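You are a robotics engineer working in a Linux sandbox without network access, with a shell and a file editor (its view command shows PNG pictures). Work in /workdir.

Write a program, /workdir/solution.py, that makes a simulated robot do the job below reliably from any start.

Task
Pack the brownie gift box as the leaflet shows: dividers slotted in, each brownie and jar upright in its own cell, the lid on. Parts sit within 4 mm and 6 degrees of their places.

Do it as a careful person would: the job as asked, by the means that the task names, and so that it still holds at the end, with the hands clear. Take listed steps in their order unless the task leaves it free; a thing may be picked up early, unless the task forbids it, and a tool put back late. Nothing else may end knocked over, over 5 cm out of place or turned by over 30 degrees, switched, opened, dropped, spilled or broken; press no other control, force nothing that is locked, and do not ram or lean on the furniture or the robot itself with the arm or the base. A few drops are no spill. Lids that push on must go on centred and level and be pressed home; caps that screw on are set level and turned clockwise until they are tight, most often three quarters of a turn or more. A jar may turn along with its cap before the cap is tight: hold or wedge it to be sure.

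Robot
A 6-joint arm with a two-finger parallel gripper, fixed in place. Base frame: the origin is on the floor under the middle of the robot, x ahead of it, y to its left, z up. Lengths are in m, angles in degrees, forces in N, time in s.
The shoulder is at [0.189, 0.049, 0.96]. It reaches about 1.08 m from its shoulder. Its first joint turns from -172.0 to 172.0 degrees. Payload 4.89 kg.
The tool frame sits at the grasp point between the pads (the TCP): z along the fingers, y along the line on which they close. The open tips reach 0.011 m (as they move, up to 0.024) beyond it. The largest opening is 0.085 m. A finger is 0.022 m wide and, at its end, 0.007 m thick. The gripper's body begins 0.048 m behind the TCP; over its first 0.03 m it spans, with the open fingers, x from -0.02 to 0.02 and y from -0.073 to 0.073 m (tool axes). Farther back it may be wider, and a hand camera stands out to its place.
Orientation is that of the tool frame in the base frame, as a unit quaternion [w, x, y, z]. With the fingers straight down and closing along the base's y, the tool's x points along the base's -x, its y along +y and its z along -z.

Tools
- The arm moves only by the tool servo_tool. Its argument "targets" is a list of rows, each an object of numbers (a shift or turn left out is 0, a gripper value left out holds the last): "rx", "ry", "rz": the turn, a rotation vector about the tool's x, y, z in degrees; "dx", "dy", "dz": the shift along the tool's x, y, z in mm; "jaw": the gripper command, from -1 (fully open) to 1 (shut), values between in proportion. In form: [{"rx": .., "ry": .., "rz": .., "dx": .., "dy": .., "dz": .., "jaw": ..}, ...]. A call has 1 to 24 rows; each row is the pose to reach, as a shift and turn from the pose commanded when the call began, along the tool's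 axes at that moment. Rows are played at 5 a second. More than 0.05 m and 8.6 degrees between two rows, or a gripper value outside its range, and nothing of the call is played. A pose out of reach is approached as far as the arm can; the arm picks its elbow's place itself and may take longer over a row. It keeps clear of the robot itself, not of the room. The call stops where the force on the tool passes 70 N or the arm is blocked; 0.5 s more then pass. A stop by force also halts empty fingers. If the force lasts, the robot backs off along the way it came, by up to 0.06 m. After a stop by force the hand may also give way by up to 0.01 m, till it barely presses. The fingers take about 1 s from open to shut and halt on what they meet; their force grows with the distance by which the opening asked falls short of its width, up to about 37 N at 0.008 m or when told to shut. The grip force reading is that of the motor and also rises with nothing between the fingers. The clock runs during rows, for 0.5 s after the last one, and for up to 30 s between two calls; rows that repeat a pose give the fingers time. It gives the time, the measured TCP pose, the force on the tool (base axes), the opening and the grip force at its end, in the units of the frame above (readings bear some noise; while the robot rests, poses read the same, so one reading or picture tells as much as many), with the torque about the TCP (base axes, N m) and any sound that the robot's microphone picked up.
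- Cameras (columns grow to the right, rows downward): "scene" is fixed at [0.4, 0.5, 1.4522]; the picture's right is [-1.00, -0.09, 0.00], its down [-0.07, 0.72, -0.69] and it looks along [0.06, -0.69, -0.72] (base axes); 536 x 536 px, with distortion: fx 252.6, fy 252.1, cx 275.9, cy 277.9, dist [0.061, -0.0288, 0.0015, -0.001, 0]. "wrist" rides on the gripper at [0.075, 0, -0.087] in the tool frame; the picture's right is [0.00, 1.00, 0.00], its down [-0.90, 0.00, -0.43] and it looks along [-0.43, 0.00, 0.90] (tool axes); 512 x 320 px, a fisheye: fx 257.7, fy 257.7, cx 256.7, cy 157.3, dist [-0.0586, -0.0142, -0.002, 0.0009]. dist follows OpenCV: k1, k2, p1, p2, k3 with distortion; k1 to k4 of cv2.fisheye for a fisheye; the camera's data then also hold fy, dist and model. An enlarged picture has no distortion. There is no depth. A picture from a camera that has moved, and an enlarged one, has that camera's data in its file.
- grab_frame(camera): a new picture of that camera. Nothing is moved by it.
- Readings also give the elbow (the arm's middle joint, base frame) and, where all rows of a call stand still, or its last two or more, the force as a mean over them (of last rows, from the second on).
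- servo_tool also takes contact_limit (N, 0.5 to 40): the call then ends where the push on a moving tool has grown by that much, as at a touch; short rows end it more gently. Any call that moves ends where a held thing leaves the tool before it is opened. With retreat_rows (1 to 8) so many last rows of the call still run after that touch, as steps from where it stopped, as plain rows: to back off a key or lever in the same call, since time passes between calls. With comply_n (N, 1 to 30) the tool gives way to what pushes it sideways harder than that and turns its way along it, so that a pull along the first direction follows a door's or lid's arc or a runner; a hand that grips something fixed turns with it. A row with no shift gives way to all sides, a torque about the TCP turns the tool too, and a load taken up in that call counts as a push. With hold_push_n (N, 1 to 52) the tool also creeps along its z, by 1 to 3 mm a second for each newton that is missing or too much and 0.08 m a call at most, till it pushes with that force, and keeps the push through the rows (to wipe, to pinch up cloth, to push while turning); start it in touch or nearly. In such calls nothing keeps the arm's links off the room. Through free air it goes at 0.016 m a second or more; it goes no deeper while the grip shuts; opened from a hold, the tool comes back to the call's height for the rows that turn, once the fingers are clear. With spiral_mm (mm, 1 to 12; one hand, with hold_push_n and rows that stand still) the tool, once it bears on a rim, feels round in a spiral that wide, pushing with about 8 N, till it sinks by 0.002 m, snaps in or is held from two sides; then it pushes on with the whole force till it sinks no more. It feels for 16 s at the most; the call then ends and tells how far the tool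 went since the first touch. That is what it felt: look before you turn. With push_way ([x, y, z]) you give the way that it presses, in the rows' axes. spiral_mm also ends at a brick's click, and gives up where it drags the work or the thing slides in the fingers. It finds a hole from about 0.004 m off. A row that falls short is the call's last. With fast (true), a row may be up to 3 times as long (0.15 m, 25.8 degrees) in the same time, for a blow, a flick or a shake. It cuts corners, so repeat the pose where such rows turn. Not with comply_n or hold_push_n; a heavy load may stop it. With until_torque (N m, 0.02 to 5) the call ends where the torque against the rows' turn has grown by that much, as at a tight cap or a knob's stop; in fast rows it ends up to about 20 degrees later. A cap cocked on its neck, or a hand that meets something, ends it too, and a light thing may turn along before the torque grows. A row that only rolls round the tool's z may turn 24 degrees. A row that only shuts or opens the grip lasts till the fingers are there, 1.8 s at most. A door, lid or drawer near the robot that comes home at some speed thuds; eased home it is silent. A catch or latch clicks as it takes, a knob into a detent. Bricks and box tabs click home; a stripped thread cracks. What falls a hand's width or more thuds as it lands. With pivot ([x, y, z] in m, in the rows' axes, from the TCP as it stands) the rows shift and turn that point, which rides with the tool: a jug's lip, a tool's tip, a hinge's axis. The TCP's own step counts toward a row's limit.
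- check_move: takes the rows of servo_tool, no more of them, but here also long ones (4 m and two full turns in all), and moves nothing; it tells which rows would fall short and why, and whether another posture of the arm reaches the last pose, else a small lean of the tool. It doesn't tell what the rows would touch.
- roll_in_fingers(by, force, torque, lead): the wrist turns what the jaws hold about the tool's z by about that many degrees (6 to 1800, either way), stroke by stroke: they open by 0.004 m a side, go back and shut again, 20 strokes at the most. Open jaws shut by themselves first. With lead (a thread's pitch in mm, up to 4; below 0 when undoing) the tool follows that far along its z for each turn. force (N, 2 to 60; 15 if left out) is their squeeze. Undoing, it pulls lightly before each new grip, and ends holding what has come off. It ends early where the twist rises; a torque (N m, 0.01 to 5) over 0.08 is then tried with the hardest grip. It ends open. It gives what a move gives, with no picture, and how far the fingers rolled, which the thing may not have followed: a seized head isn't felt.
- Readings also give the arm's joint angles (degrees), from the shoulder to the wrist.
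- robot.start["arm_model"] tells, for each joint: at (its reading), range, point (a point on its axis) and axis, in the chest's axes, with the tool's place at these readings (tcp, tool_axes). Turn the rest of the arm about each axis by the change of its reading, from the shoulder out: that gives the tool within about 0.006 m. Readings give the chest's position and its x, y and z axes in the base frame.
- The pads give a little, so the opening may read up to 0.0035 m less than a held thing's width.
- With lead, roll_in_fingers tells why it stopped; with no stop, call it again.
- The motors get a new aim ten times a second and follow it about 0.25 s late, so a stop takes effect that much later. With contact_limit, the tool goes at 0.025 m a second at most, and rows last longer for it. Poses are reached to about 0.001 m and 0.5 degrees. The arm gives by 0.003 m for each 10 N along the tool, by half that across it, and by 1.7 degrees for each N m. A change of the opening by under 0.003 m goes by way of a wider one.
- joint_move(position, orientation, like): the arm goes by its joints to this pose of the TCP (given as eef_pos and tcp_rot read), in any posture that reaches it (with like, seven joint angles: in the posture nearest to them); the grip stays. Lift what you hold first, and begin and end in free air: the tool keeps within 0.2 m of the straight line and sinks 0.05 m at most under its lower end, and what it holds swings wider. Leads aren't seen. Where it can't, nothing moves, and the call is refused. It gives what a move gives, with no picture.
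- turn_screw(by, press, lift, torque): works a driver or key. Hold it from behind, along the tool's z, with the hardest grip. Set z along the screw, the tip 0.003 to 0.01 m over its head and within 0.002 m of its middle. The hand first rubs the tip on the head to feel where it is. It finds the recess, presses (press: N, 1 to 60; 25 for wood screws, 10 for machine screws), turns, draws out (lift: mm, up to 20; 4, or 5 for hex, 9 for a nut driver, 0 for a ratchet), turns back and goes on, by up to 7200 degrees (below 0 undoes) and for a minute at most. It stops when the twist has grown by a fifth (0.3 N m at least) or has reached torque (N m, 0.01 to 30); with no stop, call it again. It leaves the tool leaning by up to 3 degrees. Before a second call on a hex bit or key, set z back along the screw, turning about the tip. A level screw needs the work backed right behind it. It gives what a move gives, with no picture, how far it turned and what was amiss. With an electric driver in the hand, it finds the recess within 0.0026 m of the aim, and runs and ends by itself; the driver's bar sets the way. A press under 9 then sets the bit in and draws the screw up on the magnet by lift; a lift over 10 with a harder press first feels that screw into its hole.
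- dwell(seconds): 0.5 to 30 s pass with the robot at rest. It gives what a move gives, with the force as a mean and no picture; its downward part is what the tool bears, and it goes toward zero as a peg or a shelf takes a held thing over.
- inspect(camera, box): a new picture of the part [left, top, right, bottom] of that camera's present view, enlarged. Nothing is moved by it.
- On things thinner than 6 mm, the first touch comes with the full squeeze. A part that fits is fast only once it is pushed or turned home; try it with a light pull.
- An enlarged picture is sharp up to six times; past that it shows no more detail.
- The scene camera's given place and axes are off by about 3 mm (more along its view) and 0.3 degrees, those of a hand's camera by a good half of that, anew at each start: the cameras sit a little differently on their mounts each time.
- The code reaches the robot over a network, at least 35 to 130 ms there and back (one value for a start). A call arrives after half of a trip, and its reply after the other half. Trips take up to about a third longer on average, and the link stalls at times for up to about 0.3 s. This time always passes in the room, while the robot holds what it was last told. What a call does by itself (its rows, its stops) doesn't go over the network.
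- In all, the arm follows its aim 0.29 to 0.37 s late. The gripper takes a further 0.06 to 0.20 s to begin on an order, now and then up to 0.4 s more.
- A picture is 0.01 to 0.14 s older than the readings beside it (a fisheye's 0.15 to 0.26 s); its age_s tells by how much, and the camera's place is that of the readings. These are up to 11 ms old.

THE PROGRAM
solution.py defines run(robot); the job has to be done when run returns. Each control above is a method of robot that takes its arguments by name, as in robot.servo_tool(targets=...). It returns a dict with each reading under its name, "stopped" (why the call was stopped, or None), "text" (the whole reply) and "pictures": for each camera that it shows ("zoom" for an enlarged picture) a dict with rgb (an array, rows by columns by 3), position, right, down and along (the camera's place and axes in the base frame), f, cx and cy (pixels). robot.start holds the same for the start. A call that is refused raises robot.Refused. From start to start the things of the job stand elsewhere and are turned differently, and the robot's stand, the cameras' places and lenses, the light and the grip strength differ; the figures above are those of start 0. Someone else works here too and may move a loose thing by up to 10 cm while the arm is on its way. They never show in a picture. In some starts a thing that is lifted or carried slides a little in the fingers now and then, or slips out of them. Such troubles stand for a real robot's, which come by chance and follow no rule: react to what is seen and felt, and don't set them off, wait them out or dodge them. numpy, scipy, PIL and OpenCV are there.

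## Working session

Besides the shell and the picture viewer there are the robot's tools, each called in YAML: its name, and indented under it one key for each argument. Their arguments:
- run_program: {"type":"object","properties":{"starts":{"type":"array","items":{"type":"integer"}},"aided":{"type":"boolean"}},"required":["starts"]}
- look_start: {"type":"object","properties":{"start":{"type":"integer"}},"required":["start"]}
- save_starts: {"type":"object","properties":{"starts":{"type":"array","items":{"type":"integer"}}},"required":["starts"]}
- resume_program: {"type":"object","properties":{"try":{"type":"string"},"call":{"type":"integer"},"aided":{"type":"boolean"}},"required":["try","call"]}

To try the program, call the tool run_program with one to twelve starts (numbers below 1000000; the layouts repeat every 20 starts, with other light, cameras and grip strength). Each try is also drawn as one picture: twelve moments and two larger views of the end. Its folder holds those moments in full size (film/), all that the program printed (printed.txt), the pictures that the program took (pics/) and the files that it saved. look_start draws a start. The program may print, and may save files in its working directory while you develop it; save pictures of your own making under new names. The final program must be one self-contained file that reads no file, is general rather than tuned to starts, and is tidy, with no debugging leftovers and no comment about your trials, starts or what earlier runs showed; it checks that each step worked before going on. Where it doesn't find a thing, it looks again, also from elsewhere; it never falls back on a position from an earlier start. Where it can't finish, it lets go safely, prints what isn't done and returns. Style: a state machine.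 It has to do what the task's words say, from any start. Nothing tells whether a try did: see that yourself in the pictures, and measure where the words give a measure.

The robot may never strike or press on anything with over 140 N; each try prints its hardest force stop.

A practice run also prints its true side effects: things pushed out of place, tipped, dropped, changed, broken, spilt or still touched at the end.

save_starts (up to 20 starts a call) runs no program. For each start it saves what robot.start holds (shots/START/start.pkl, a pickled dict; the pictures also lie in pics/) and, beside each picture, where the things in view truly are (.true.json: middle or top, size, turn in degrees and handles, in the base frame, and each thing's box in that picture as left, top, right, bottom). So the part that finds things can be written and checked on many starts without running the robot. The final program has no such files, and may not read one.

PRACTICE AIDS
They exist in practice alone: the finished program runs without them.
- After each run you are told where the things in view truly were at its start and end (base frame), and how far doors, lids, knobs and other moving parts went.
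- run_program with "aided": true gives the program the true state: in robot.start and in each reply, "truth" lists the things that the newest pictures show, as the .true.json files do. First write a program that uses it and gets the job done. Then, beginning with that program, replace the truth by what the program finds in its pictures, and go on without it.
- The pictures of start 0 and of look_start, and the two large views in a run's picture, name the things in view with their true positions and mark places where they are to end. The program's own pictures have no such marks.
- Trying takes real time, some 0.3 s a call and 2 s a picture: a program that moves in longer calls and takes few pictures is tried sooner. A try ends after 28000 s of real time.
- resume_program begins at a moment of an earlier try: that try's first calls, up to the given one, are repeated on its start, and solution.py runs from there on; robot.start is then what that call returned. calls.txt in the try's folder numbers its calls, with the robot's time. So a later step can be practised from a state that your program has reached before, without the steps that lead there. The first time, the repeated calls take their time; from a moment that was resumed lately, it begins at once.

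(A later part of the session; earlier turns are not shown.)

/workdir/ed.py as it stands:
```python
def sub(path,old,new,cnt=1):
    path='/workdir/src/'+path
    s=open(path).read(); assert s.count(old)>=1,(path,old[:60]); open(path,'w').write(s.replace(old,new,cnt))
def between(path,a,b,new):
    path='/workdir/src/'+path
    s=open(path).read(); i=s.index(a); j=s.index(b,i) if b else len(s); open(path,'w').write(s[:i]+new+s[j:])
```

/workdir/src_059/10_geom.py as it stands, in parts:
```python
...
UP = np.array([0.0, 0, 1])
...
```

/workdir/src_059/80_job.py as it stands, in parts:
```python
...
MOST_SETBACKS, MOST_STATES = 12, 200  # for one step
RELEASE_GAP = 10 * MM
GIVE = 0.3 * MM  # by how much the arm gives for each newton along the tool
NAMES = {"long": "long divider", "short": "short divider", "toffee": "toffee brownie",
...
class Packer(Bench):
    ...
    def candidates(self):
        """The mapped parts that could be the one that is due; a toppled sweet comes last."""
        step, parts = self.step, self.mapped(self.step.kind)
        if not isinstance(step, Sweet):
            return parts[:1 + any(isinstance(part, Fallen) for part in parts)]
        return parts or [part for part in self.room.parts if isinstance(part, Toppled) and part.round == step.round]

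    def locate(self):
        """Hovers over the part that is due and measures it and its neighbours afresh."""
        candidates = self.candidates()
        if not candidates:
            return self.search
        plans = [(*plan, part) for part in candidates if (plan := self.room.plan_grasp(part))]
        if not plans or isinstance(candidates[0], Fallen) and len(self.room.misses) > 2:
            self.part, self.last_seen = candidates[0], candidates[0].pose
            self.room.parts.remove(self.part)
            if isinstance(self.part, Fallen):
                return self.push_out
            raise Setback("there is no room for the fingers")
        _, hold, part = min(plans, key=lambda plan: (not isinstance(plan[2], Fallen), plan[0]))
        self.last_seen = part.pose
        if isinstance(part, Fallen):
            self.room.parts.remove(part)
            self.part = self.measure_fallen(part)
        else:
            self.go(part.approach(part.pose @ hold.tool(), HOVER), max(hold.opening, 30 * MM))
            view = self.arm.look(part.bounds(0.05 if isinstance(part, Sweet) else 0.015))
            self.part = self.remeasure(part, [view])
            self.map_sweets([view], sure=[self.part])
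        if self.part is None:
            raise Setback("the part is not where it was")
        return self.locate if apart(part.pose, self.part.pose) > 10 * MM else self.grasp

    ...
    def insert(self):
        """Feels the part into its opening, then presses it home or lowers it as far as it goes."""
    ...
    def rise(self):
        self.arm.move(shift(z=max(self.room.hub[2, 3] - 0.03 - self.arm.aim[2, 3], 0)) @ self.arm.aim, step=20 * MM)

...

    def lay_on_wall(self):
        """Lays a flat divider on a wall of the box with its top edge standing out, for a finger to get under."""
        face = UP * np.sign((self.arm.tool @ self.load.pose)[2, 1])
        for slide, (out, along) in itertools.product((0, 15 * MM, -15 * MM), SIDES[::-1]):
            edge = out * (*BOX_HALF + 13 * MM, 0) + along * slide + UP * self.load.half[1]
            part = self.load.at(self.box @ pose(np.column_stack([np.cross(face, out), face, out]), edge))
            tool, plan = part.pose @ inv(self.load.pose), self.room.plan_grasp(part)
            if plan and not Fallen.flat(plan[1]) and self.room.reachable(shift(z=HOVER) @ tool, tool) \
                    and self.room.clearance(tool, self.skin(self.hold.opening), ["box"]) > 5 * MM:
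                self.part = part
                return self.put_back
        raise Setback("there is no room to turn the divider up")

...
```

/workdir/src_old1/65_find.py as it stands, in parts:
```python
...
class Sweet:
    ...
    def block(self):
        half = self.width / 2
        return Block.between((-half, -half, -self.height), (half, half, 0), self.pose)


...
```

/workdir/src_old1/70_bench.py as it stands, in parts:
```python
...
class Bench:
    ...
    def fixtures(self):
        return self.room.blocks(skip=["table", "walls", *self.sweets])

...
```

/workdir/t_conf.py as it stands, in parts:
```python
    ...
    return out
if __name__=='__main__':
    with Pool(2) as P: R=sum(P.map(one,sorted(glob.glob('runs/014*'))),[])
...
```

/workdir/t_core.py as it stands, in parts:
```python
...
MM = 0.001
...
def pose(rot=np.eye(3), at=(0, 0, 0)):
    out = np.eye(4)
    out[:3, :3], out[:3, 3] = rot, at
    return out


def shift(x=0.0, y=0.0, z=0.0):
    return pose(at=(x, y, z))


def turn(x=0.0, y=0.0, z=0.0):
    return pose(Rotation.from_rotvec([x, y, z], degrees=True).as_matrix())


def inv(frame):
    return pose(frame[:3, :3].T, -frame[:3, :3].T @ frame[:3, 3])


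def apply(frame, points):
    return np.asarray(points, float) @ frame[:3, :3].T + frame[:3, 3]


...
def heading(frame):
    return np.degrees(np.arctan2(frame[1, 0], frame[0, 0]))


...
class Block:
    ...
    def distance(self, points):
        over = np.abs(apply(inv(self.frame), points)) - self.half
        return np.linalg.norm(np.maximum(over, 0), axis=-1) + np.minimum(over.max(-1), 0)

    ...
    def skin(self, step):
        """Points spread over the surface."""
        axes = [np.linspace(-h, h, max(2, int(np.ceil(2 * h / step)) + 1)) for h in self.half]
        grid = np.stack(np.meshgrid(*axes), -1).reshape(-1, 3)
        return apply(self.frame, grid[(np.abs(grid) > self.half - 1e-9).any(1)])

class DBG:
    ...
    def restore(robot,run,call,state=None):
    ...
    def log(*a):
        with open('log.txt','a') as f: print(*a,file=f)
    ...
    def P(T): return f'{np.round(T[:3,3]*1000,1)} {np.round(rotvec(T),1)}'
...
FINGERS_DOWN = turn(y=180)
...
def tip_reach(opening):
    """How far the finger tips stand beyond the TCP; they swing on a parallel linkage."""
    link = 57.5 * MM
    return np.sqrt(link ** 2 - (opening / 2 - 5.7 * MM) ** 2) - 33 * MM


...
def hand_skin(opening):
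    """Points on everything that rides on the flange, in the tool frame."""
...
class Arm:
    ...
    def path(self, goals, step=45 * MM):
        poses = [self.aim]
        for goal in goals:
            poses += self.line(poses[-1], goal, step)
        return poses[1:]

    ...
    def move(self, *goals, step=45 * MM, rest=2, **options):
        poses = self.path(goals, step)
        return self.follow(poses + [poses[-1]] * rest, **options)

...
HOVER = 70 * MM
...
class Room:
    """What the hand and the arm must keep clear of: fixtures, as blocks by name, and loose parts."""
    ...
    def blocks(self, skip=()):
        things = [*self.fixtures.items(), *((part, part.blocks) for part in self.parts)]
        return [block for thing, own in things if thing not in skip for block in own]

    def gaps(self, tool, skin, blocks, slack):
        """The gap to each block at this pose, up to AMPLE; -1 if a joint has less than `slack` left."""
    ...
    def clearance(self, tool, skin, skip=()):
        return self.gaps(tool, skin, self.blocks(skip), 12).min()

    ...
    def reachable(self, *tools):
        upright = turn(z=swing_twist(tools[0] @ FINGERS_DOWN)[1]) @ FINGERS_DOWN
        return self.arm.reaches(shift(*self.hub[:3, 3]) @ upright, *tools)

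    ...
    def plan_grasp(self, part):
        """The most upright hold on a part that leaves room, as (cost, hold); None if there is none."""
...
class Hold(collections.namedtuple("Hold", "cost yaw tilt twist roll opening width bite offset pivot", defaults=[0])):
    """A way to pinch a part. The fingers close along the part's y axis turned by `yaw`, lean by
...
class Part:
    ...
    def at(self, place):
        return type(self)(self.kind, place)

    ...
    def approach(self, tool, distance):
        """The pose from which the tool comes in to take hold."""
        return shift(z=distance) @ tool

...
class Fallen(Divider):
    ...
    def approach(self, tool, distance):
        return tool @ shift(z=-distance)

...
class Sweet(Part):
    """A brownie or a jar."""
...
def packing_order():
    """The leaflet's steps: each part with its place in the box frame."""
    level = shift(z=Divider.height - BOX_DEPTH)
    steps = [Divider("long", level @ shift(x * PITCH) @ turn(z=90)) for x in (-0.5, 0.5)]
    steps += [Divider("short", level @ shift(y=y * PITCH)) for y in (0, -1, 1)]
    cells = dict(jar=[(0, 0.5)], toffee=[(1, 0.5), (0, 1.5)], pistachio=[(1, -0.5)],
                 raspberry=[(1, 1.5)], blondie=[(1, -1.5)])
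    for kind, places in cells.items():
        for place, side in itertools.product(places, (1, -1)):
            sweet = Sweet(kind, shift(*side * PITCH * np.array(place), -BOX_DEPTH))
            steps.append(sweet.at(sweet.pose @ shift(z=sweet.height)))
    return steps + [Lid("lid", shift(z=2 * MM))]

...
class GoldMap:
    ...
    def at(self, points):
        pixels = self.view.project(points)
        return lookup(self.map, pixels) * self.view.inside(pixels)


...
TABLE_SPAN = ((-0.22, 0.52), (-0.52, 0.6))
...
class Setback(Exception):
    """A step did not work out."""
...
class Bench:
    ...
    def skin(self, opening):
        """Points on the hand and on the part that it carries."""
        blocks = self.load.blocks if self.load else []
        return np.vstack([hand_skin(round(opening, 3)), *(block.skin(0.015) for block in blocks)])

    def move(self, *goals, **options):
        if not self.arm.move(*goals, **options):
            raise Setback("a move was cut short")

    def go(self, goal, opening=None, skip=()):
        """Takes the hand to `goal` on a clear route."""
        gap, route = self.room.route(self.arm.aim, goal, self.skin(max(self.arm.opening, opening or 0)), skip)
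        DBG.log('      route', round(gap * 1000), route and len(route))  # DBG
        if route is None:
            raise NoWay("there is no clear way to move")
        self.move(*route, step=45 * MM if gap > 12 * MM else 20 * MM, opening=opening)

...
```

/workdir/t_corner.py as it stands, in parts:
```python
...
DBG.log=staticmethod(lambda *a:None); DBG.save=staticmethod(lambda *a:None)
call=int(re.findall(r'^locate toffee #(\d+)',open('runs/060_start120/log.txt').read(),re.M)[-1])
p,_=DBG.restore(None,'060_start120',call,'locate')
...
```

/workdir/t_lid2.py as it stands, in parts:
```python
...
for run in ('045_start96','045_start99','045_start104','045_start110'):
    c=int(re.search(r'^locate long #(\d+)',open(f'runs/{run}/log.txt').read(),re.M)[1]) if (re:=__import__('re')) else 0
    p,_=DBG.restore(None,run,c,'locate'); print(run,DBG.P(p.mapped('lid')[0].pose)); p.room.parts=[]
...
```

```bash
cd /workdir; cat > t_mc.py <<'E'
from t_core import *
import re,time,sys,glob,pickle
DBG.log=staticmethod(lambda *a:None); DBG.save=staticmethod(lambda *a:None)
def load(run):
    call=int(re.findall(r'^locate long #(\d+)',open(f'runs/{run}/log.txt').read(),re.M)[0])
    p,_=DBG.restore(None,run,call,'locate'); p.arm.reaches=lambda *a:True
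    return p
order=['jar','toffee','pistachio','raspberry','blondie']
if __name__=='__main__':
  rng=np.random.default_rng(1); fails=[]; n=0; t0=time.time()
  for run in [r[5:] for r in sorted(glob.glob('runs/045_*'))]+['060_start120']:
    p=load(run); allp=[q for q in p.room.parts if not isinstance(q,Divider)]
    for part in [q for q in allp if isinstance(q,Sweet)]:
        for k in range(8):
            others=[q for q in allp if q is not part and (q.kind=='lid' or order.index(q.kind)>order.index(part.kind))]
            a=rng.uniform(0,2*np.pi); d=rng.uniform(.04,.1)
            new=part.at(shift(d*np.cos(a),d*np.sin(a))@part.pose@turn(z=rng.uniform(-20,20)))
            p.room.parts=others
            pts=new.blocks[0].skin(0.01)
            if min(b.distance(pts).min() for b in p.room.blocks(skip=['table']))<0.004 or (inv(p.table)@new.pose)[0,3]<-0.19: continue
            p.room.parts=others+[new]; n+=1
            plan=p.room.plan_grasp(new)
            if plan is None:
                near={k:round(min(b.distance(pts).min() for b in v)*1000) for k,v in [*p.room.fixtures.items(),*((q.kind[:3]+str(i),q.blocks) for i,q in enumerate(others))] if k!='table'}
                print(run,part.kind,DBG.P(inv(p.table)@new.pose),{k:v for k,v in near.items() if v<100},flush=True)
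                fails.append((run,part.kind,new.pose,[(type(q).__name__,q.kind,q.pose) for q in others]))
  print(len(fails),'of',n,time.time()-t0); pickle.dump(fails,open('/tmp/fails.pkl','wb'))
E
timeout 550 python t_mc.py
```

```text
045_start100 toffee [ 331.5 -373.8   29.5] [ 1.9  1.7 68.3] {'walls': 58, 'leaflet': 26}
045_start104 pistachio [ 315.3 -386.    32.4] [ 1.4  1.  96.4] {'walls': 47, 'leaflet': 26}
045_start104 pistachio [ 341.1 -411.8   32.4] [ 1.2  1.2 77.6] {'walls': 20, 'leaflet': 50}
045_start106 blondie [ 302.5 -424.6   30.5] [ 1.6  1.8 19.6] {'walls': 7, 'leaflet': 46}
045_start106 blondie [ 320.  -424.4   30.5] [ 1.9  1.5 36.5] {'walls': 5, 'leaflet': 46}
060_start120 toffee [ 336.7 -360.5   30.8] [ 0.6  1.7 50.6] {'walls': 69, 'leaflet': 10}
6 of 592 11.734625577926636
```

```bash
cd /workdir; cat > t_mc2.py <<'E'
from t_mc import *
fails=pickle.load(open('/tmp/fails.pkl','rb'))+[('060_start120','toffee',shift(0.894,-0.448,0.770)@turn(z=156),[])]
for run,kind,ps,others in fails:
    p=load(run); part=Sweet(kind,ps); p.room.parts=[]
    blocks=p.room.blocks(); names=['joint']+[k for k,v in p.room.fixtures.items() for b in v]
    res=[]
    for yaw,tilt,twist,roll in itertools.product((0,90,180,270),(-80,-70,-60,-50,-40,40,50,60,70,80),range(-42,43,7),range(-24,25,8)):
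        h=Hold(abs(tilt)/10+abs(twist)/5+abs(roll)/3,yaw,tilt,twist,roll,part.width+round(9+.6*abs(twist)+.3*abs(roll))*MM,part.width,12*MM,0)
        tool=part.pose@h.tool(); sk=hand_skin(h.opening)
        if min(b.distance(apply(tool,sk)).min() for b in part.blocks)<MM: continue
        g=p.room.gaps(tool,sk,blocks,12)
        if g.min()<-0.005: continue
        g2=p.room.gaps(part.approach(tool,HOVER),sk,blocks,12)
        res.append((min(g.min(),g2.min()),h,np.minimum(g,g2)))
    res.sort(key=lambda r:-min(r[0],0.005)+r[1].cost*1e-4)
    print(run,DBG.P(inv(p.table)@ps))
    for m,h,g in res[:3]: print('   ',round(m*1000,1),h[1:5],np.round(g*1000))
E
timeout 550 python t_mc2.py
```

```text
045_start100 [ 331.5 -373.8   29.5] [ 1.9  1.7 68.3]
045_start104 [ 315.3 -386.    32.4] [ 1.4  1.  96.4]
045_start104 [ 341.1 -411.8   32.4] [ 1.2  1.2 77.6]
    -4.4 (270, 40, -28, 8) [30. 20. 30. 30. 30. -4. 30. -3. -4. 30.]
    -3.9 (270, 40, -42, 16) [30. 16. 30. 30. 30.  8. 30. -4. -2. 30.]
    -4.6 (270, 50, -28, 16) [30. 14. 30. 30. 30. -3. 30. -4. -5. 30.]
045_start106 [ 302.5 -424.6   30.5] [ 1.6  1.8 19.6]
045_start106 [ 320.  -424.4   30.5] [ 1.9  1.5 36.5]
060_start120 [ 336.7 -360.5   30.8] [ 0.6  1.7 50.6]
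060_start120 [ 333.  -409.7   30.4] [  0.    0.  155.7]
    1.8 (180, 40, -14, 8) [30. 16. 30. 30. 30.  2. 30.  2.  5. 30.]
    -0.8 (0, -50, -28, -24) [30.  6. 30. 30. 30. 13. 30. -1. -1. 30.]
    -1.5 (180, 50, -14, 16) [30. 11. 30. 30. 30.  3. 30. -1.  4. 30.]
```

```bash
cd /workdir; cat > t_mc3.py <<'E'
from t_mc import *
fails=pickle.load(open('/tmp/fails.pkl','rb'))+[('060_start120','toffee',shift(0.894,-0.448,0.770)@turn(z=156),[])]
for run,kind,ps,others in fails:
    p=load(run); part=Sweet(kind,ps); p.room.parts=[]
    blocks=p.room.blocks(); names=['joint']+[k for k,v in p.room.fixtures.items() for b in v]
    res=[]; sk=hand_skin(0); t=time.time()
    for yaw,slant,spin,(dx,dy) in itertools.product(range(-70,31,10),(20,30,40,50,60),range(0,360,15),((0,0),(0,10),(0,-10))):
        tool=shift(*ps[:3,3])@turn(z=heading(p.table))@shift(dx*MM,dy*MM)@turn(z=yaw)@FINGERS_DOWN@turn(y=-slant)@turn(z=spin)@shift(z=-tip_reach(0))
        tool=shift(z=ps[2,3]-apply(tool,sk)[:,2].min())@tool
        g=p.room.gaps(tool,sk,blocks,12)
        if g.min()<-0.01: continue
        g2=p.room.gaps(shift(z=0.03)@tool,sk,blocks,12)
        res.append((min(g.min(),g2.min()),(yaw,slant,spin,dy),np.minimum(g,g2)))
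    res.sort(key=lambda r:-r[0])
    print(run,DBG.P(inv(p.table)@ps),round(time.time()-t,1))
    for m,h,g in res[:3]: print('   ',round(m*1000,1),h,np.round(g*1000))
E
timeout 550 python t_mc3.py
```

```text
045_start100 [ 331.5 -373.8   29.5] [ 1.9  1.7 68.3] 4.0
    8.8 (-10, 60, 90, 10) [30. 29. 30. 30. 30. 11. 30.  9. 16. 30.]
    8.8 (-10, 60, 270, 10) [30. 29. 30. 30. 30.  9. 30.  9. 16. 30.]
    7.9 (-10, 60, 75, 10) [30. 29. 30. 30. 30. 11. 30.  8. 14. 30.]
045_start104 [ 315.3 -386.    32.4] [ 1.4  1.  96.4] 3.1
    8.9 (-30, 60, 270, -10) [30. 30. 30. 30. 30. 23. 30.  9. 18. 30.]
    8.8 (-20, 60, 75, 0) [30. 30. 30. 30. 30.  9. 30. 14. 16. 30.]
    8.8 (-20, 60, 105, 0) [30. 30. 30. 30. 30.  9. 30. 11. 16. 30.]
045_start104 [ 341.1 -411.8   32.4] [ 1.2  1.2 77.6] 2.2
    -1.5 (-30, 60, 225, -10) [30. 25. 30. 30. 30.  0. 30. -2. -0. 30.]
    -2.0 (-30, 60, 285, -10) [30. 30. 30. 30. 30.  2. 30. -2.  3. 30.]
    -2.2 (-30, 60, 210, -10) [30. 25. 30. 30. 30.  4. 30. -2.  0. 30.]
045_start106 [ 302.5 -424.6   30.5] [ 1.6  1.8 19.6] 0.6
    30.0 (-30, 60, 75, 10) [30. 30. 30. 30. 30. 30. 30. 30. 30. 30.]
    28.6 (-30, 60, 105, 10) [30. 30. 30. 30. 30. 29. 30. 30. 30. 30.]
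    28.2 (-30, 60, 60, 10) [30. 29. 30. 30. 30. 28. 30. 30. 30. 30.]
045_start106 [ 320.  -424.4   30.5] [ 1.9  1.5 36.5] 0.5
060_start120 [ 336.7 -360.5   30.8] [ 0.6  1.7 50.6] 4.0
    5.0 (-10, 60, 90, 0) [30. 30. 30. 30. 30. 13. 30.  5. 12. 30.]
    5.0 (-10, 60, 270, 0) [30. 30. 30. 30. 30. 12. 30.  5. 12. 30.]
    4.6 (-10, 60, 90, -10) [30. 30. 30. 30. 30.  5. 30.  7. 16. 30.]
060_start120 [ 333.  -409.7   30.4] [  0.    0.  155.7] 3.6
    5.3 (-20, 50, 45, 10) [30. 30. 30. 30. 30.  8. 30.  5. 16. 30.]
    4.1 (-30, 40, 300, -10) [30. 30. 30. 30. 30.  4. 30.  6. 15. 30.]
    4.0 (-40, 30, 15, -10) [30. 30. 30. 30. 30.  5. 30.  4. 14. 30.]
```

```bash
cd /workdir; cat ed.py; cat > /tmp/e.py <<'E'
import sys; sys.path.insert(0,'/workdir')
from ed import sub
sub('80_job.py','''                return self.push_out
            raise Setback("there is no room for the fingers")
        _, hold''','''                return self.push_out
            if type(self.part) is Sweet and self.setbacks:
                return self.pull_out
            raise Setback("there is no room for the fingers")
        _, hold''')
sub('80_job.py','''    def lay_on_wall(self):''','''    def pull_out(self):
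        """Draws a sweet out of a spot that is too tight for a hold, with the shut fingers pressing on its top."""
        top, skin, blocks = self.part.pose[:3, 3], hand_skin(0), self.room.blocks(skip=["table"])
        ways = [apply(turn(z=heading(self.table) + yaw), (-HOVER, 0, 0)) for yaw in range(-60, 61, 15)]
        way = max(ways, key=lambda way: sum(min(block.distance(top + share * way) for block in blocks)
                                            for share in (0.3, 0.6, 1)))
        pulls = []
        for yaw, slant, spin in itertools.product(range(-40, 41, 10), (30, 40, 50, 60), range(0, 360, 15)):
            tool = shift(*top) @ turn(z=heading(self.table) + yaw) @ turn(y=180 - slant) @ turn(z=spin)
            tool = tool @ shift(z=-tip_reach(0))
            tool = shift(z=top[2] - apply(tool, skin)[:, 2].min()) @ tool
            gap = min(self.room.clearance(shift(*offset) @ tool, skin) for offset in (0 * way, 15 * MM * UP, way))
            pulls.append((gap, tool))
        for gap, tool in sorted(pulls, key=lambda pull: -pull[0]):
            if gap > MM and self.room.reachable(shift(*way) @ tool, tool):
                break
        else:
            raise Setback("there is no room for the fingers")
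        DBG.log('      pull', round(gap * 1000, 1), DBG.P(tool), way)  # DBG
        self.go(shift(*way + 15 * MM * UP) @ tool, 0.0)
        self.move(shift(z=15 * MM) @ tool, step=15 * MM)
        self.arm.move(shift(z=-3 * MM) @ tool, step=4 * MM, contact_limit=3)
        self.arm.move(shift(*way) @ self.arm.aim, step=4 * MM, hold_push_n=4, push_way=(-tool[2, :3]).tolist())
        self.rise()
        self.last_seen, self.setbacks = shift(*way) @ self.last_seen, self.setbacks + 1
        return self.search

    def lay_on_wall(self):''')
E
python /tmp/e.py; cat > main_corner.py <<'E'


def run(robot):
    p,_=DBG.restore(robot,'060_start120',384,'locate')
    p.arm.aim=p.arm.tool; p.arm.jaw=p.arm.opening
    n=len(p.steps); p.steps=p.steps[:1]
    p.last_seen=shift(0.807,-0.428,0.77)
    p.room.parts=[q for q in p.room.parts if q.kind!='toffee']
    p.run(p.search)
E
./build.sh main_corner.py; grep -n "def apply" -A6 src/10_geom.py; grep -n "def distance" -A8 src/10_geom.py; grep -n "def swing_twist" -A12 src/10_geom.py; sed -n '346,349p' runs/059_start120/calls.txt
```

```text
def sub(path,old,new,cnt=1):
    path='/workdir/src/'+path
    s=open(path).read(); assert s.count(old)>=1,(path,old[:60]); open(path,'w').write(s.replace(old,new,cnt))
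def between(path,a,b,new):
    path='/workdir/src/'+path
    s=open(path).read(); i=s.index(a); j=s.index(b,i) if b else len(s); open(path,'w').write(s[:i]+new+s[j:])
37:def apply(frame, points):
38-    return np.asarray(points, float) @ frame[:3, :3].T + frame[:3, 3]
39-
40-
41-def about(point, motion):
42-    """The motion with its turn taken about this point."""
43-    return shift(*point) @ motion @ shift(*-np.asarray(point))
101:    def distance(self, points):
102-        over = np.abs(apply(inv(self.frame), points)) - self.half
103-        return np.linalg.norm(np.maximum(over, 0), axis=-1) + np.minimum(over.max(-1), 0)
104-
105-    def hides(self, eye, points, margin=0.0):
106-        back = inv(self.frame)
107-        origin = apply(back, eye)
108-        way = apply(back, points) - origin
109-        way = np.where(np.abs(way) < 1e-9, 1e-9, way)
81:def swing_twist(frame):
82-    """Splits a frame's rotation into turn(z=twist) @ turn(*swing), with a swing about a level axis."""
83-    swing = unit(np.cross(frame[2, :3], UP)) * lean(frame)
84-    return swing, heading(frame @ turn(*-swing))
85-
86-
87-class Block:
88-    """An oriented box, used for obstacles and for things that hide others."""
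89-
90-    def __init__(self, frame, half):
91-        self.frame, self.half = frame, np.asarray(half, float)
92-
93-    @classmethod
346 412.6 s servo_tool
347 412.7 s inspect
348 416.5 s servo_tool
349 416.6 s check_move
```

resume_program:
  try: "059_start120"
  call: 348

```text
start 120: the program ran to its end; ended at 584 s after 147 calls; force stops 0; side effects: none; picture: runs/061_start120/film.png
truly, at the start (base frame, m): long gold divider middle [0.525, 0.299, 0.762], turned 18.0 degrees; long gold divider middle [0.536, 0.265, 0.762], turned 18.0 degrees; short gold divider middle [0.548, 0.231, 0.762], turned 18.0 degrees; short gold divider middle [0.559, 0.197, 0.762], turned 18.0 degrees; short gold divider middle [0.571, 0.163, 0.762], turned 18.0 degrees; toffee sauce jar middle [0.389, -0.162, 0.757], turned -148.0 degrees; toffee sauce jar middle [0.425, -0.285, 0.761], turned -151.0 degrees; toffee brownie middle [0.655, -0.217, 0.761], turned -133.0 degrees; toffee brownie middle [0.807, -0.428, 0.755], turned 157.0 degrees; toffee brownie middle [0.382, -0.364, 0.755], turned 13.0 degrees; toffee brownie middle [0.589, -0.415, 0.761], turned 42.0 degrees; pistachio brownie middle [0.466, -0.19, 0.76], turned -30.0 degrees; pistachio brownie middle [0.681, -0.089, 0.757], turned -4.0 degrees; raspberry brownie middle [0.629, -0.314, 0.761], turned -23.0 degrees; raspberry brownie middle [0.708, 0.093, 0.755], turned -98.0 degrees; blondie middle [0.73, -0.267, 0.761], turned -101.0 degrees
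truly, at the end (base frame, m): long gold divider middle [0.536, -0.041, 0.765], turned 90.0 degrees; long gold divider middle [0.586, -0.041, 0.765], turned 90.0 degrees; short gold divider middle [0.561, -0.041, 0.765], turned 0.0 degrees; short gold divider middle [0.561, -0.091, 0.765], turned 0.0 degrees; short gold divider middle [0.562, 0.009, 0.765], turned 0.0 degrees; toffee sauce jar middle [0.562, -0.065, 0.765], turned -147.0 degrees; toffee sauce jar middle [0.561, -0.018, 0.765], turned -153.0 degrees; toffee brownie middle [0.511, -0.066, 0.763], turned -90.0 degrees; toffee brownie middle [0.561, -0.115, 0.763], turned -90.0 degrees; toffee brownie middle [0.611, -0.015, 0.763], turned -1.0 degrees; toffee brownie middle [0.56, 0.035, 0.763], turned 0.0 degrees; pistachio brownie middle [0.466, -0.19, 0.76], turned -30.0 degrees; pistachio brownie middle [0.681, -0.089, 0.757], turned -4.0 degrees; raspberry brownie middle [0.629, -0.314, 0.761], turned -23.0 degrees; raspberry brownie middle [0.708, 0.093, 0.755], turned -98.0 degrees; blondie middle [0.73, -0.267, 0.761], turned -101.0 degrees
The box is packed and its lid is on.
```

```bash
cd /workdir; grep -vE '^    (view|t[0-9])|remeasure|track' runs/061_start120/log.txt | cut -c1-170 | head -90; grep -n "hold_push" runs/061_start120/log.txt | cut -c1-420
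```

```text
search toffee #384
      route 20 1
      shape 1.02 toffee [ 0.894 -0.448  0.77 ] 0.98 1.0
locate toffee #388
      plan toffee 0 None
SETBACK 418.0 locate toffee there is no room for the fingers None [ 199. -360.  197.]
recover toffee #388
search toffee #389
      route 20 1
      shape 1.02 toffee [ 0.894 -0.449  0.77 ] 0.98 1.0
locate toffee #393
      plan toffee 1.0 (14.133, 90.0, -40.0, -24.0, -16.0, 0.074, 0.041, 0.012, 0.0, 0.0)
      route 3 None
SETBACK 423.3 locate toffee there is no clear way to move None [ 258. -368.  183.]
recover toffee #394
search toffee #395
      route 20 1
locate toffee #399
      plan toffee 1.1 (14.133, 90.0, -40.0, -24.0, -16.0, 0.074, 0.041, 0.012, 0.0, 0.0)
      route 3 None
SETBACK 429.4 locate toffee there is no clear way to move None [ 257. -368.  183.]
recover toffee #400
search toffee #401
      route 20 1
locate toffee #407
      plan toffee 1.7 (14.133, 90.0, -40.0, -24.0, -16.0, 0.074, 0.041, 0.012, 0.0, 0.0)
      route 3 None
SETBACK 435.5 locate toffee there is no clear way to move None [ 257. -369.  183.]
recover toffee #408
search toffee #409
      route 20 1
locate toffee #413
      plan toffee 1.7 (14.133, 90.0, -40.0, -24.0, -16.0, 0.074, 0.041, 0.012, 0.0, 0.0)
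      route 3 None
SETBACK 440.8 locate toffee there is no clear way to move None [ 256. -368.  184.]
recover toffee #414
search toffee #415
      route 20 1
locate toffee #419
      plan toffee 0.8 (14.133, 90.0, -40.0, -24.0, -16.0, 0.074, 0.041, 0.012, 0.0, 0.0)
      route 3 None
SETBACK 446.6 locate toffee there is no clear way to move None [ 257. -369.  184.]
recover toffee #420
search toffee #421
      route 20 1
locate toffee #425
      plan toffee 0 None
pull_out toffee #425
      pull 1.8 [ 880.3 -440.9  797. ] [ 69.9 121.3   0.1] [-0.06070093  0.03486254  0.        ]
      route 15 2
search toffee #432
      route 20 2
      shape 1.02 toffee [ 0.833 -0.413  0.769] 0.96 1.0
locate toffee #441
      plan toffee 3.8 (8.467, 180.0, 10.0, 24.0, 8.0, 0.072, 0.041, 0.012, 0.0, 0.0)
      route 20 2
grasp toffee #450
      plan toffee 4.4 (8.467, 180.0, 10.0, 24.0, 8.0, 0.072, 0.041, 0.012, 0.0, 0.0)
      route 20 2
SETBACK 496.5 grasp toffee the fingers did not close on the part None [ 268. -371.   42.]
recover toffee #457
search toffee #459
      route 20 2
locate toffee #468
      plan toffee 7.6 (11.133, 180.0, 10.0, 24.0, 16.0, 0.074, 0.041, 0.012, 0.0, 0.0)
      route 20 2
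grasp toffee #477
      plan toffee 8.7 (11.133, 180.0, 10.0, 24.0, 16.0, 0.074, 0.041, 0.012, 0.0, 0.0)
      route 20 2
carry toffee #485
      route 20 2
align toffee #493
      held 0.95 0.0 [ 6.  -2.   1.2] [-0.6  0.  -2.5]
set_aside toffee #494
put_back toffee #495
      route 20 1
search toffee #502
      route 20 1
      shape 1.0 toffee [0.384 0.152 0.769] 0.96 1.0
locate toffee #506
      plan toffee 20.1 (0.0, 0.0, 0.0, 0.0, 0.0, 0.055, 0.041, 0.012, 0.0, 0.0)
      route 20 1
grasp toffee #510
      plan toffee 20.2 (0.0, 0.0, 0.0, 0.0, 0.0, 0.055, 0.041, 0.012, 0.0, 0.0)
      route 20 1
carry toffee #516
      route 20 1
align toffee #518
      held 0.99 0.0 [-0.   0.4  0.6] [-0.1  0.1  0.3]
insert toffee #519
79:    t472.9 n22 [ 820.3 -406.5  795.7] err[ 0.4 -0.5 -0.3] F[0.95, -0.61, 3.26] T[-0.03, -0.09, 0.0] w0.1 g25.4 {'hold_push_n': 4, 'push_way': [0.5566703992264196, -0.3213938048432697, 0.766044443118978]}   
```

```bash
cd /workdir; grep -n "t49[0-9]\.\|t50[0-9]\." runs/061_start120/log.txt | cut -c1-150 | head -12; cat runs/045_*/log.txt runs/060*/log.txt | grep -E '^      plan (jar|toffee|pist|rasp|blon)' | awk '{gsub(/[(,]/,"",$4); print int($4)}' | sort -n | uniq -c; cat > /tmp/e.py <<'E'
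import sys; sys.path.insert(0,'/workdir')
from ed import sub,between
between('80_job.py','''        if not plans or isinstance(candidates[0], Fallen)''','''        _, hold, part = min(''','''        cramped = type(candidates[0]) is Sweet and self.setbacks % 2 and all(cost > AWKWARD for cost, *_ in plans)
        if not plans or cramped or isinstance(candidates[0], Fallen) and len(self.room.misses) > 2:
            self.part, self.last_seen = candidates[0], candidates[0].pose
            self.room.parts.remove(self.part)
            if cramped or isinstance(self.part, Fallen):
                return self.pull_out if cramped else self.push_out
            raise Setback("there is no room for the fingers")
''')
sub('80_job.py','''RELEASE_GAP = 10 * MM
''','''RELEASE_GAP, PULL = 10 * MM, 80 * MM
AWKWARD = 7  # the cost of a hold that is far from square
''')
between('80_job.py','''    def pull_out(self):''','''        for gap, tool in sorted(pulls''','''    def pull_out(self):
        """Draws a sweet out of a spot that is too tight for a hold, with the shut fingers pressing on its top."""
        top, skin, blocks = self.part.pose[:3, 3], hand_skin(0), self.room.blocks(skip=["table"])
        ways = [apply(turn(z=heading(self.table) + yaw), (-PULL, 0, 0)) for yaw in range(-90, 91, 15)]
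        ways = [way for way in ways if apply(inv(self.table), top + way)[0] > TABLE_SPAN[0][0] + 0.04] or ways[:1]
        way = max(ways, key=lambda way: sum(min(block.distance(top + share * way) for block in blocks)
                                            for share in (0.3, 0.6, 1)))
        pulls = []
        for slant, yaw, spin in itertools.product(range(20, 61, 10), range(-40, 41, 10), range(0, 360, 15)):
            tool = turn(z=heading(self.table) + yaw) @ turn(y=180 - slant) @ turn(z=spin) @ shift(z=-tip_reach(0))
            tool = shift(*top - apply(tool, skin)[:, 2].min() * UP) @ tool
            gap = min(self.room.clearance(shift(*offset) @ tool, skin) for offset in (0 * way, 15 * MM * UP, way))
            pulls.append((min(gap, Room.ENOUGH), tool))
''')
E
python /tmp/e.py; ./build.sh main_corner.py; grep -n "def pull_out" -A28 src/80_job.py
```

```text
95:    t492.6 n20 [ 831.2 -410.7  805.3] err[0.6 1.  0.2] F[0.42, -0.06, -0.06] T[-0.03, 0.0, 0.01] w72.0 g0.1    
96:    t494.6 n3 [ 829.1 -411.   781.2] err[-1.5  0.7  1.1] F[0.05, -0.25, 0.19] T[-0.02, 0.01, 0.01] w72.0 g0.1 {'contact_limit': 6}   
97:    t496.5 n3 [ 829.1 -411.   781.7] err[-1.2  0.6  1.4] F[0.24, 0.09, 0.75] T[0.02, -0.03, -0.01] w54.5 g37.3    
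100:    t498.2 n3 [ 829.1 -411.   780.7] err[-1.2  0.6  0.4] F[0.04, 0.04, 0.28] T[0.01, 0.01, -0.02] w71.9 g0.1    
101:    t500.5 n8 [ 830.9 -411.8  854.2] err[ 0.6 -0.2 -1.4] F[-0.12, -0.31, -0.26] T[0.02, -0.04, -0.01] w71.9 g0.1    
104:    t506.3 n22 [ 786.1 -386.8  934.9] err[ 1.   1.3 -1.6] F[0.36, 0.11, 0.04] T[-0.01, 0.0, 0.01] w85.2 g0.0    
    304 0
      9 1
     32 2
     45 3
      5 4
     10 5
     10 7
      2 8
      5 9
      1 11
      3 12
      1 13
460:    def pull_out(self):
461-        """Draws a sweet out of a spot that is too tight for a hold, with the shut fingers pressing on its top."""
462-        top, skin, blocks = self.part.pose[:3, 3], hand_skin(0), self.room.blocks(skip=["table"])
463-        ways = [apply(turn(z=heading(self.table) + yaw), (-PULL, 0, 0)) for yaw in range(-90, 91, 15)]
464-        ways = [way for way in ways if apply(inv(self.table), top + way)[0] > TABLE_SPAN[0][0] + 0.04] or ways[:1]
465-        way = max(ways, key=lambda way: sum(min(block.distance(top + share * way) for block in blocks)
466-                                            for share in (0.3, 0.6, 1)))
467-        pulls = []
468-        for slant, yaw, spin in itertools.product(range(20, 61, 10), range(-40, 41, 10), range(0, 360, 15)):
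469-            tool = turn(z=heading(self.table) + yaw) @ turn(y=180 - slant) @ turn(z=spin) @ shift(z=-tip_reach(0))
470-            tool = shift(*top - apply(tool, skin)[:, 2].min() * UP) @ tool
471-            gap = min(self.room.clearance(shift(*offset) @ tool, skin) for offset in (0 * way, 15 * MM * UP, way))
472-            pulls.append((min(gap, Room.ENOUGH), tool))
473-        for gap, tool in sorted(pulls, key=lambda pull: -pull[0]):
474-            if gap > MM and self.room.reachable(shift(*way) @ tool, tool):
475-                break
476-        else:
477-            raise Setback("there is no room for the fingers")
478-        DBG.log('      pull', round(gap * 1000, 1), DBG.P(tool), way)  # DBG
479-        self.go(shift(*way + 15 * MM * UP) @ tool, 0.0)
480-        self.move(shift(z=15 * MM) @ tool, step=15 * MM)
481-        self.arm.move(shift(z=-3 * MM) @ tool, step=4 * MM, contact_limit=3)
482-        self.arm.move(shift(*way) @ self.arm.aim, step=4 * MM, hold_push_n=4, push_way=(-tool[2, :3]).tolist())
483-        self.rise()
484-        self.last_seen, self.setbacks = shift(*way) @ self.last_seen, self.setbacks + 1
485-        return self.search
486-
487-    def lay_on_wall(self):
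488-        """Lays a flat divider on a wall of the box with its top edge standing out, for a finger to get under."""
```

resume_program:
  try: "059_start120"
  call: 348

```text
start 120: the program ran to its end; ended at 484 s after 52 calls; force stops 0; side effects: none; picture: runs/062_start120/film.png
truly, at the start (base frame, m): long gold divider middle [0.525, 0.299, 0.762], turned 18.0 degrees; long gold divider middle [0.536, 0.265, 0.762], turned 18.0 degrees; short gold divider middle [0.548, 0.231, 0.762], turned 18.0 degrees; short gold divider middle [0.559, 0.197, 0.762], turned 18.0 degrees; short gold divider middle [0.571, 0.163, 0.762], turned 18.0 degrees; toffee sauce jar middle [0.389, -0.162, 0.757], turned -148.0 degrees; toffee sauce jar middle [0.425, -0.285, 0.761], turned -151.0 degrees; toffee brownie middle [0.655, -0.217, 0.761], turned -133.0 degrees; toffee brownie middle [0.807, -0.428, 0.755], turned 157.0 degrees; toffee brownie middle [0.382, -0.364, 0.755], turned 13.0 degrees; toffee brownie middle [0.589, -0.415, 0.761], turned 42.0 degrees; pistachio brownie middle [0.466, -0.19, 0.76], turned -30.0 degrees; pistachio brownie middle [0.681, -0.089, 0.757], turned -4.0 degrees; raspberry brownie middle [0.629, -0.314, 0.761], turned -23.0 degrees; raspberry brownie middle [0.708, 0.093, 0.755], turned -98.0 degrees; blondie middle [0.73, -0.267, 0.761], turned -101.0 degrees
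truly, at the end (base frame, m): long gold divider middle [0.536, -0.041, 0.765], turned 90.0 degrees; long gold divider middle [0.586, -0.041, 0.765], turned 90.0 degrees; short gold divider middle [0.561, -0.041, 0.765], turned 0.0 degrees; short gold divider middle [0.561, -0.091, 0.765], turned 0.0 degrees; short gold divider middle [0.562, 0.009, 0.765], turned 0.0 degrees; toffee sauce jar middle [0.562, -0.065, 0.765], turned -147.0 degrees; toffee sauce jar middle [0.561, -0.018, 0.765], turned -153.0 degrees; toffee brownie middle [0.511, -0.066, 0.763], turned -90.0 degrees; toffee brownie middle [0.56, -0.115, 0.763], turned 92.0 degrees; toffee brownie middle [0.611, -0.015, 0.763], turned -1.0 degrees; toffee brownie middle [0.56, 0.035, 0.763], turned 0.0 degrees; pistachio brownie middle [0.466, -0.19, 0.76], turned -30.0 degrees; pistachio brownie middle [0.681, -0.089, 0.757], turned -4.0 degrees; raspberry brownie middle [0.629, -0.314, 0.761], turned -23.0 degrees; raspberry brownie middle [0.708, 0.093, 0.755], turned -98.0 degrees; blondie middle [0.73, -0.267, 0.761], turned -101.0 degrees
The box is packed and its lid is on.
```

```bash
cd /workdir; python - <<'E'
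from ed import sub
sub('80_job.py','''        cramped = type(candidates[0]) is Sweet and self.setbacks % 2 and all(cost > AWKWARD for cost, *_ in plans)
''','''        cramped = type(candidates[0]) is Sweet and self.setbacks % 3 == 2 and all(plan[0] > AWKWARD for plan in plans)
''')
E
./final.sh /tmp/f.py; ./build.sh
```

```text
0
0 long lines of 2224
```

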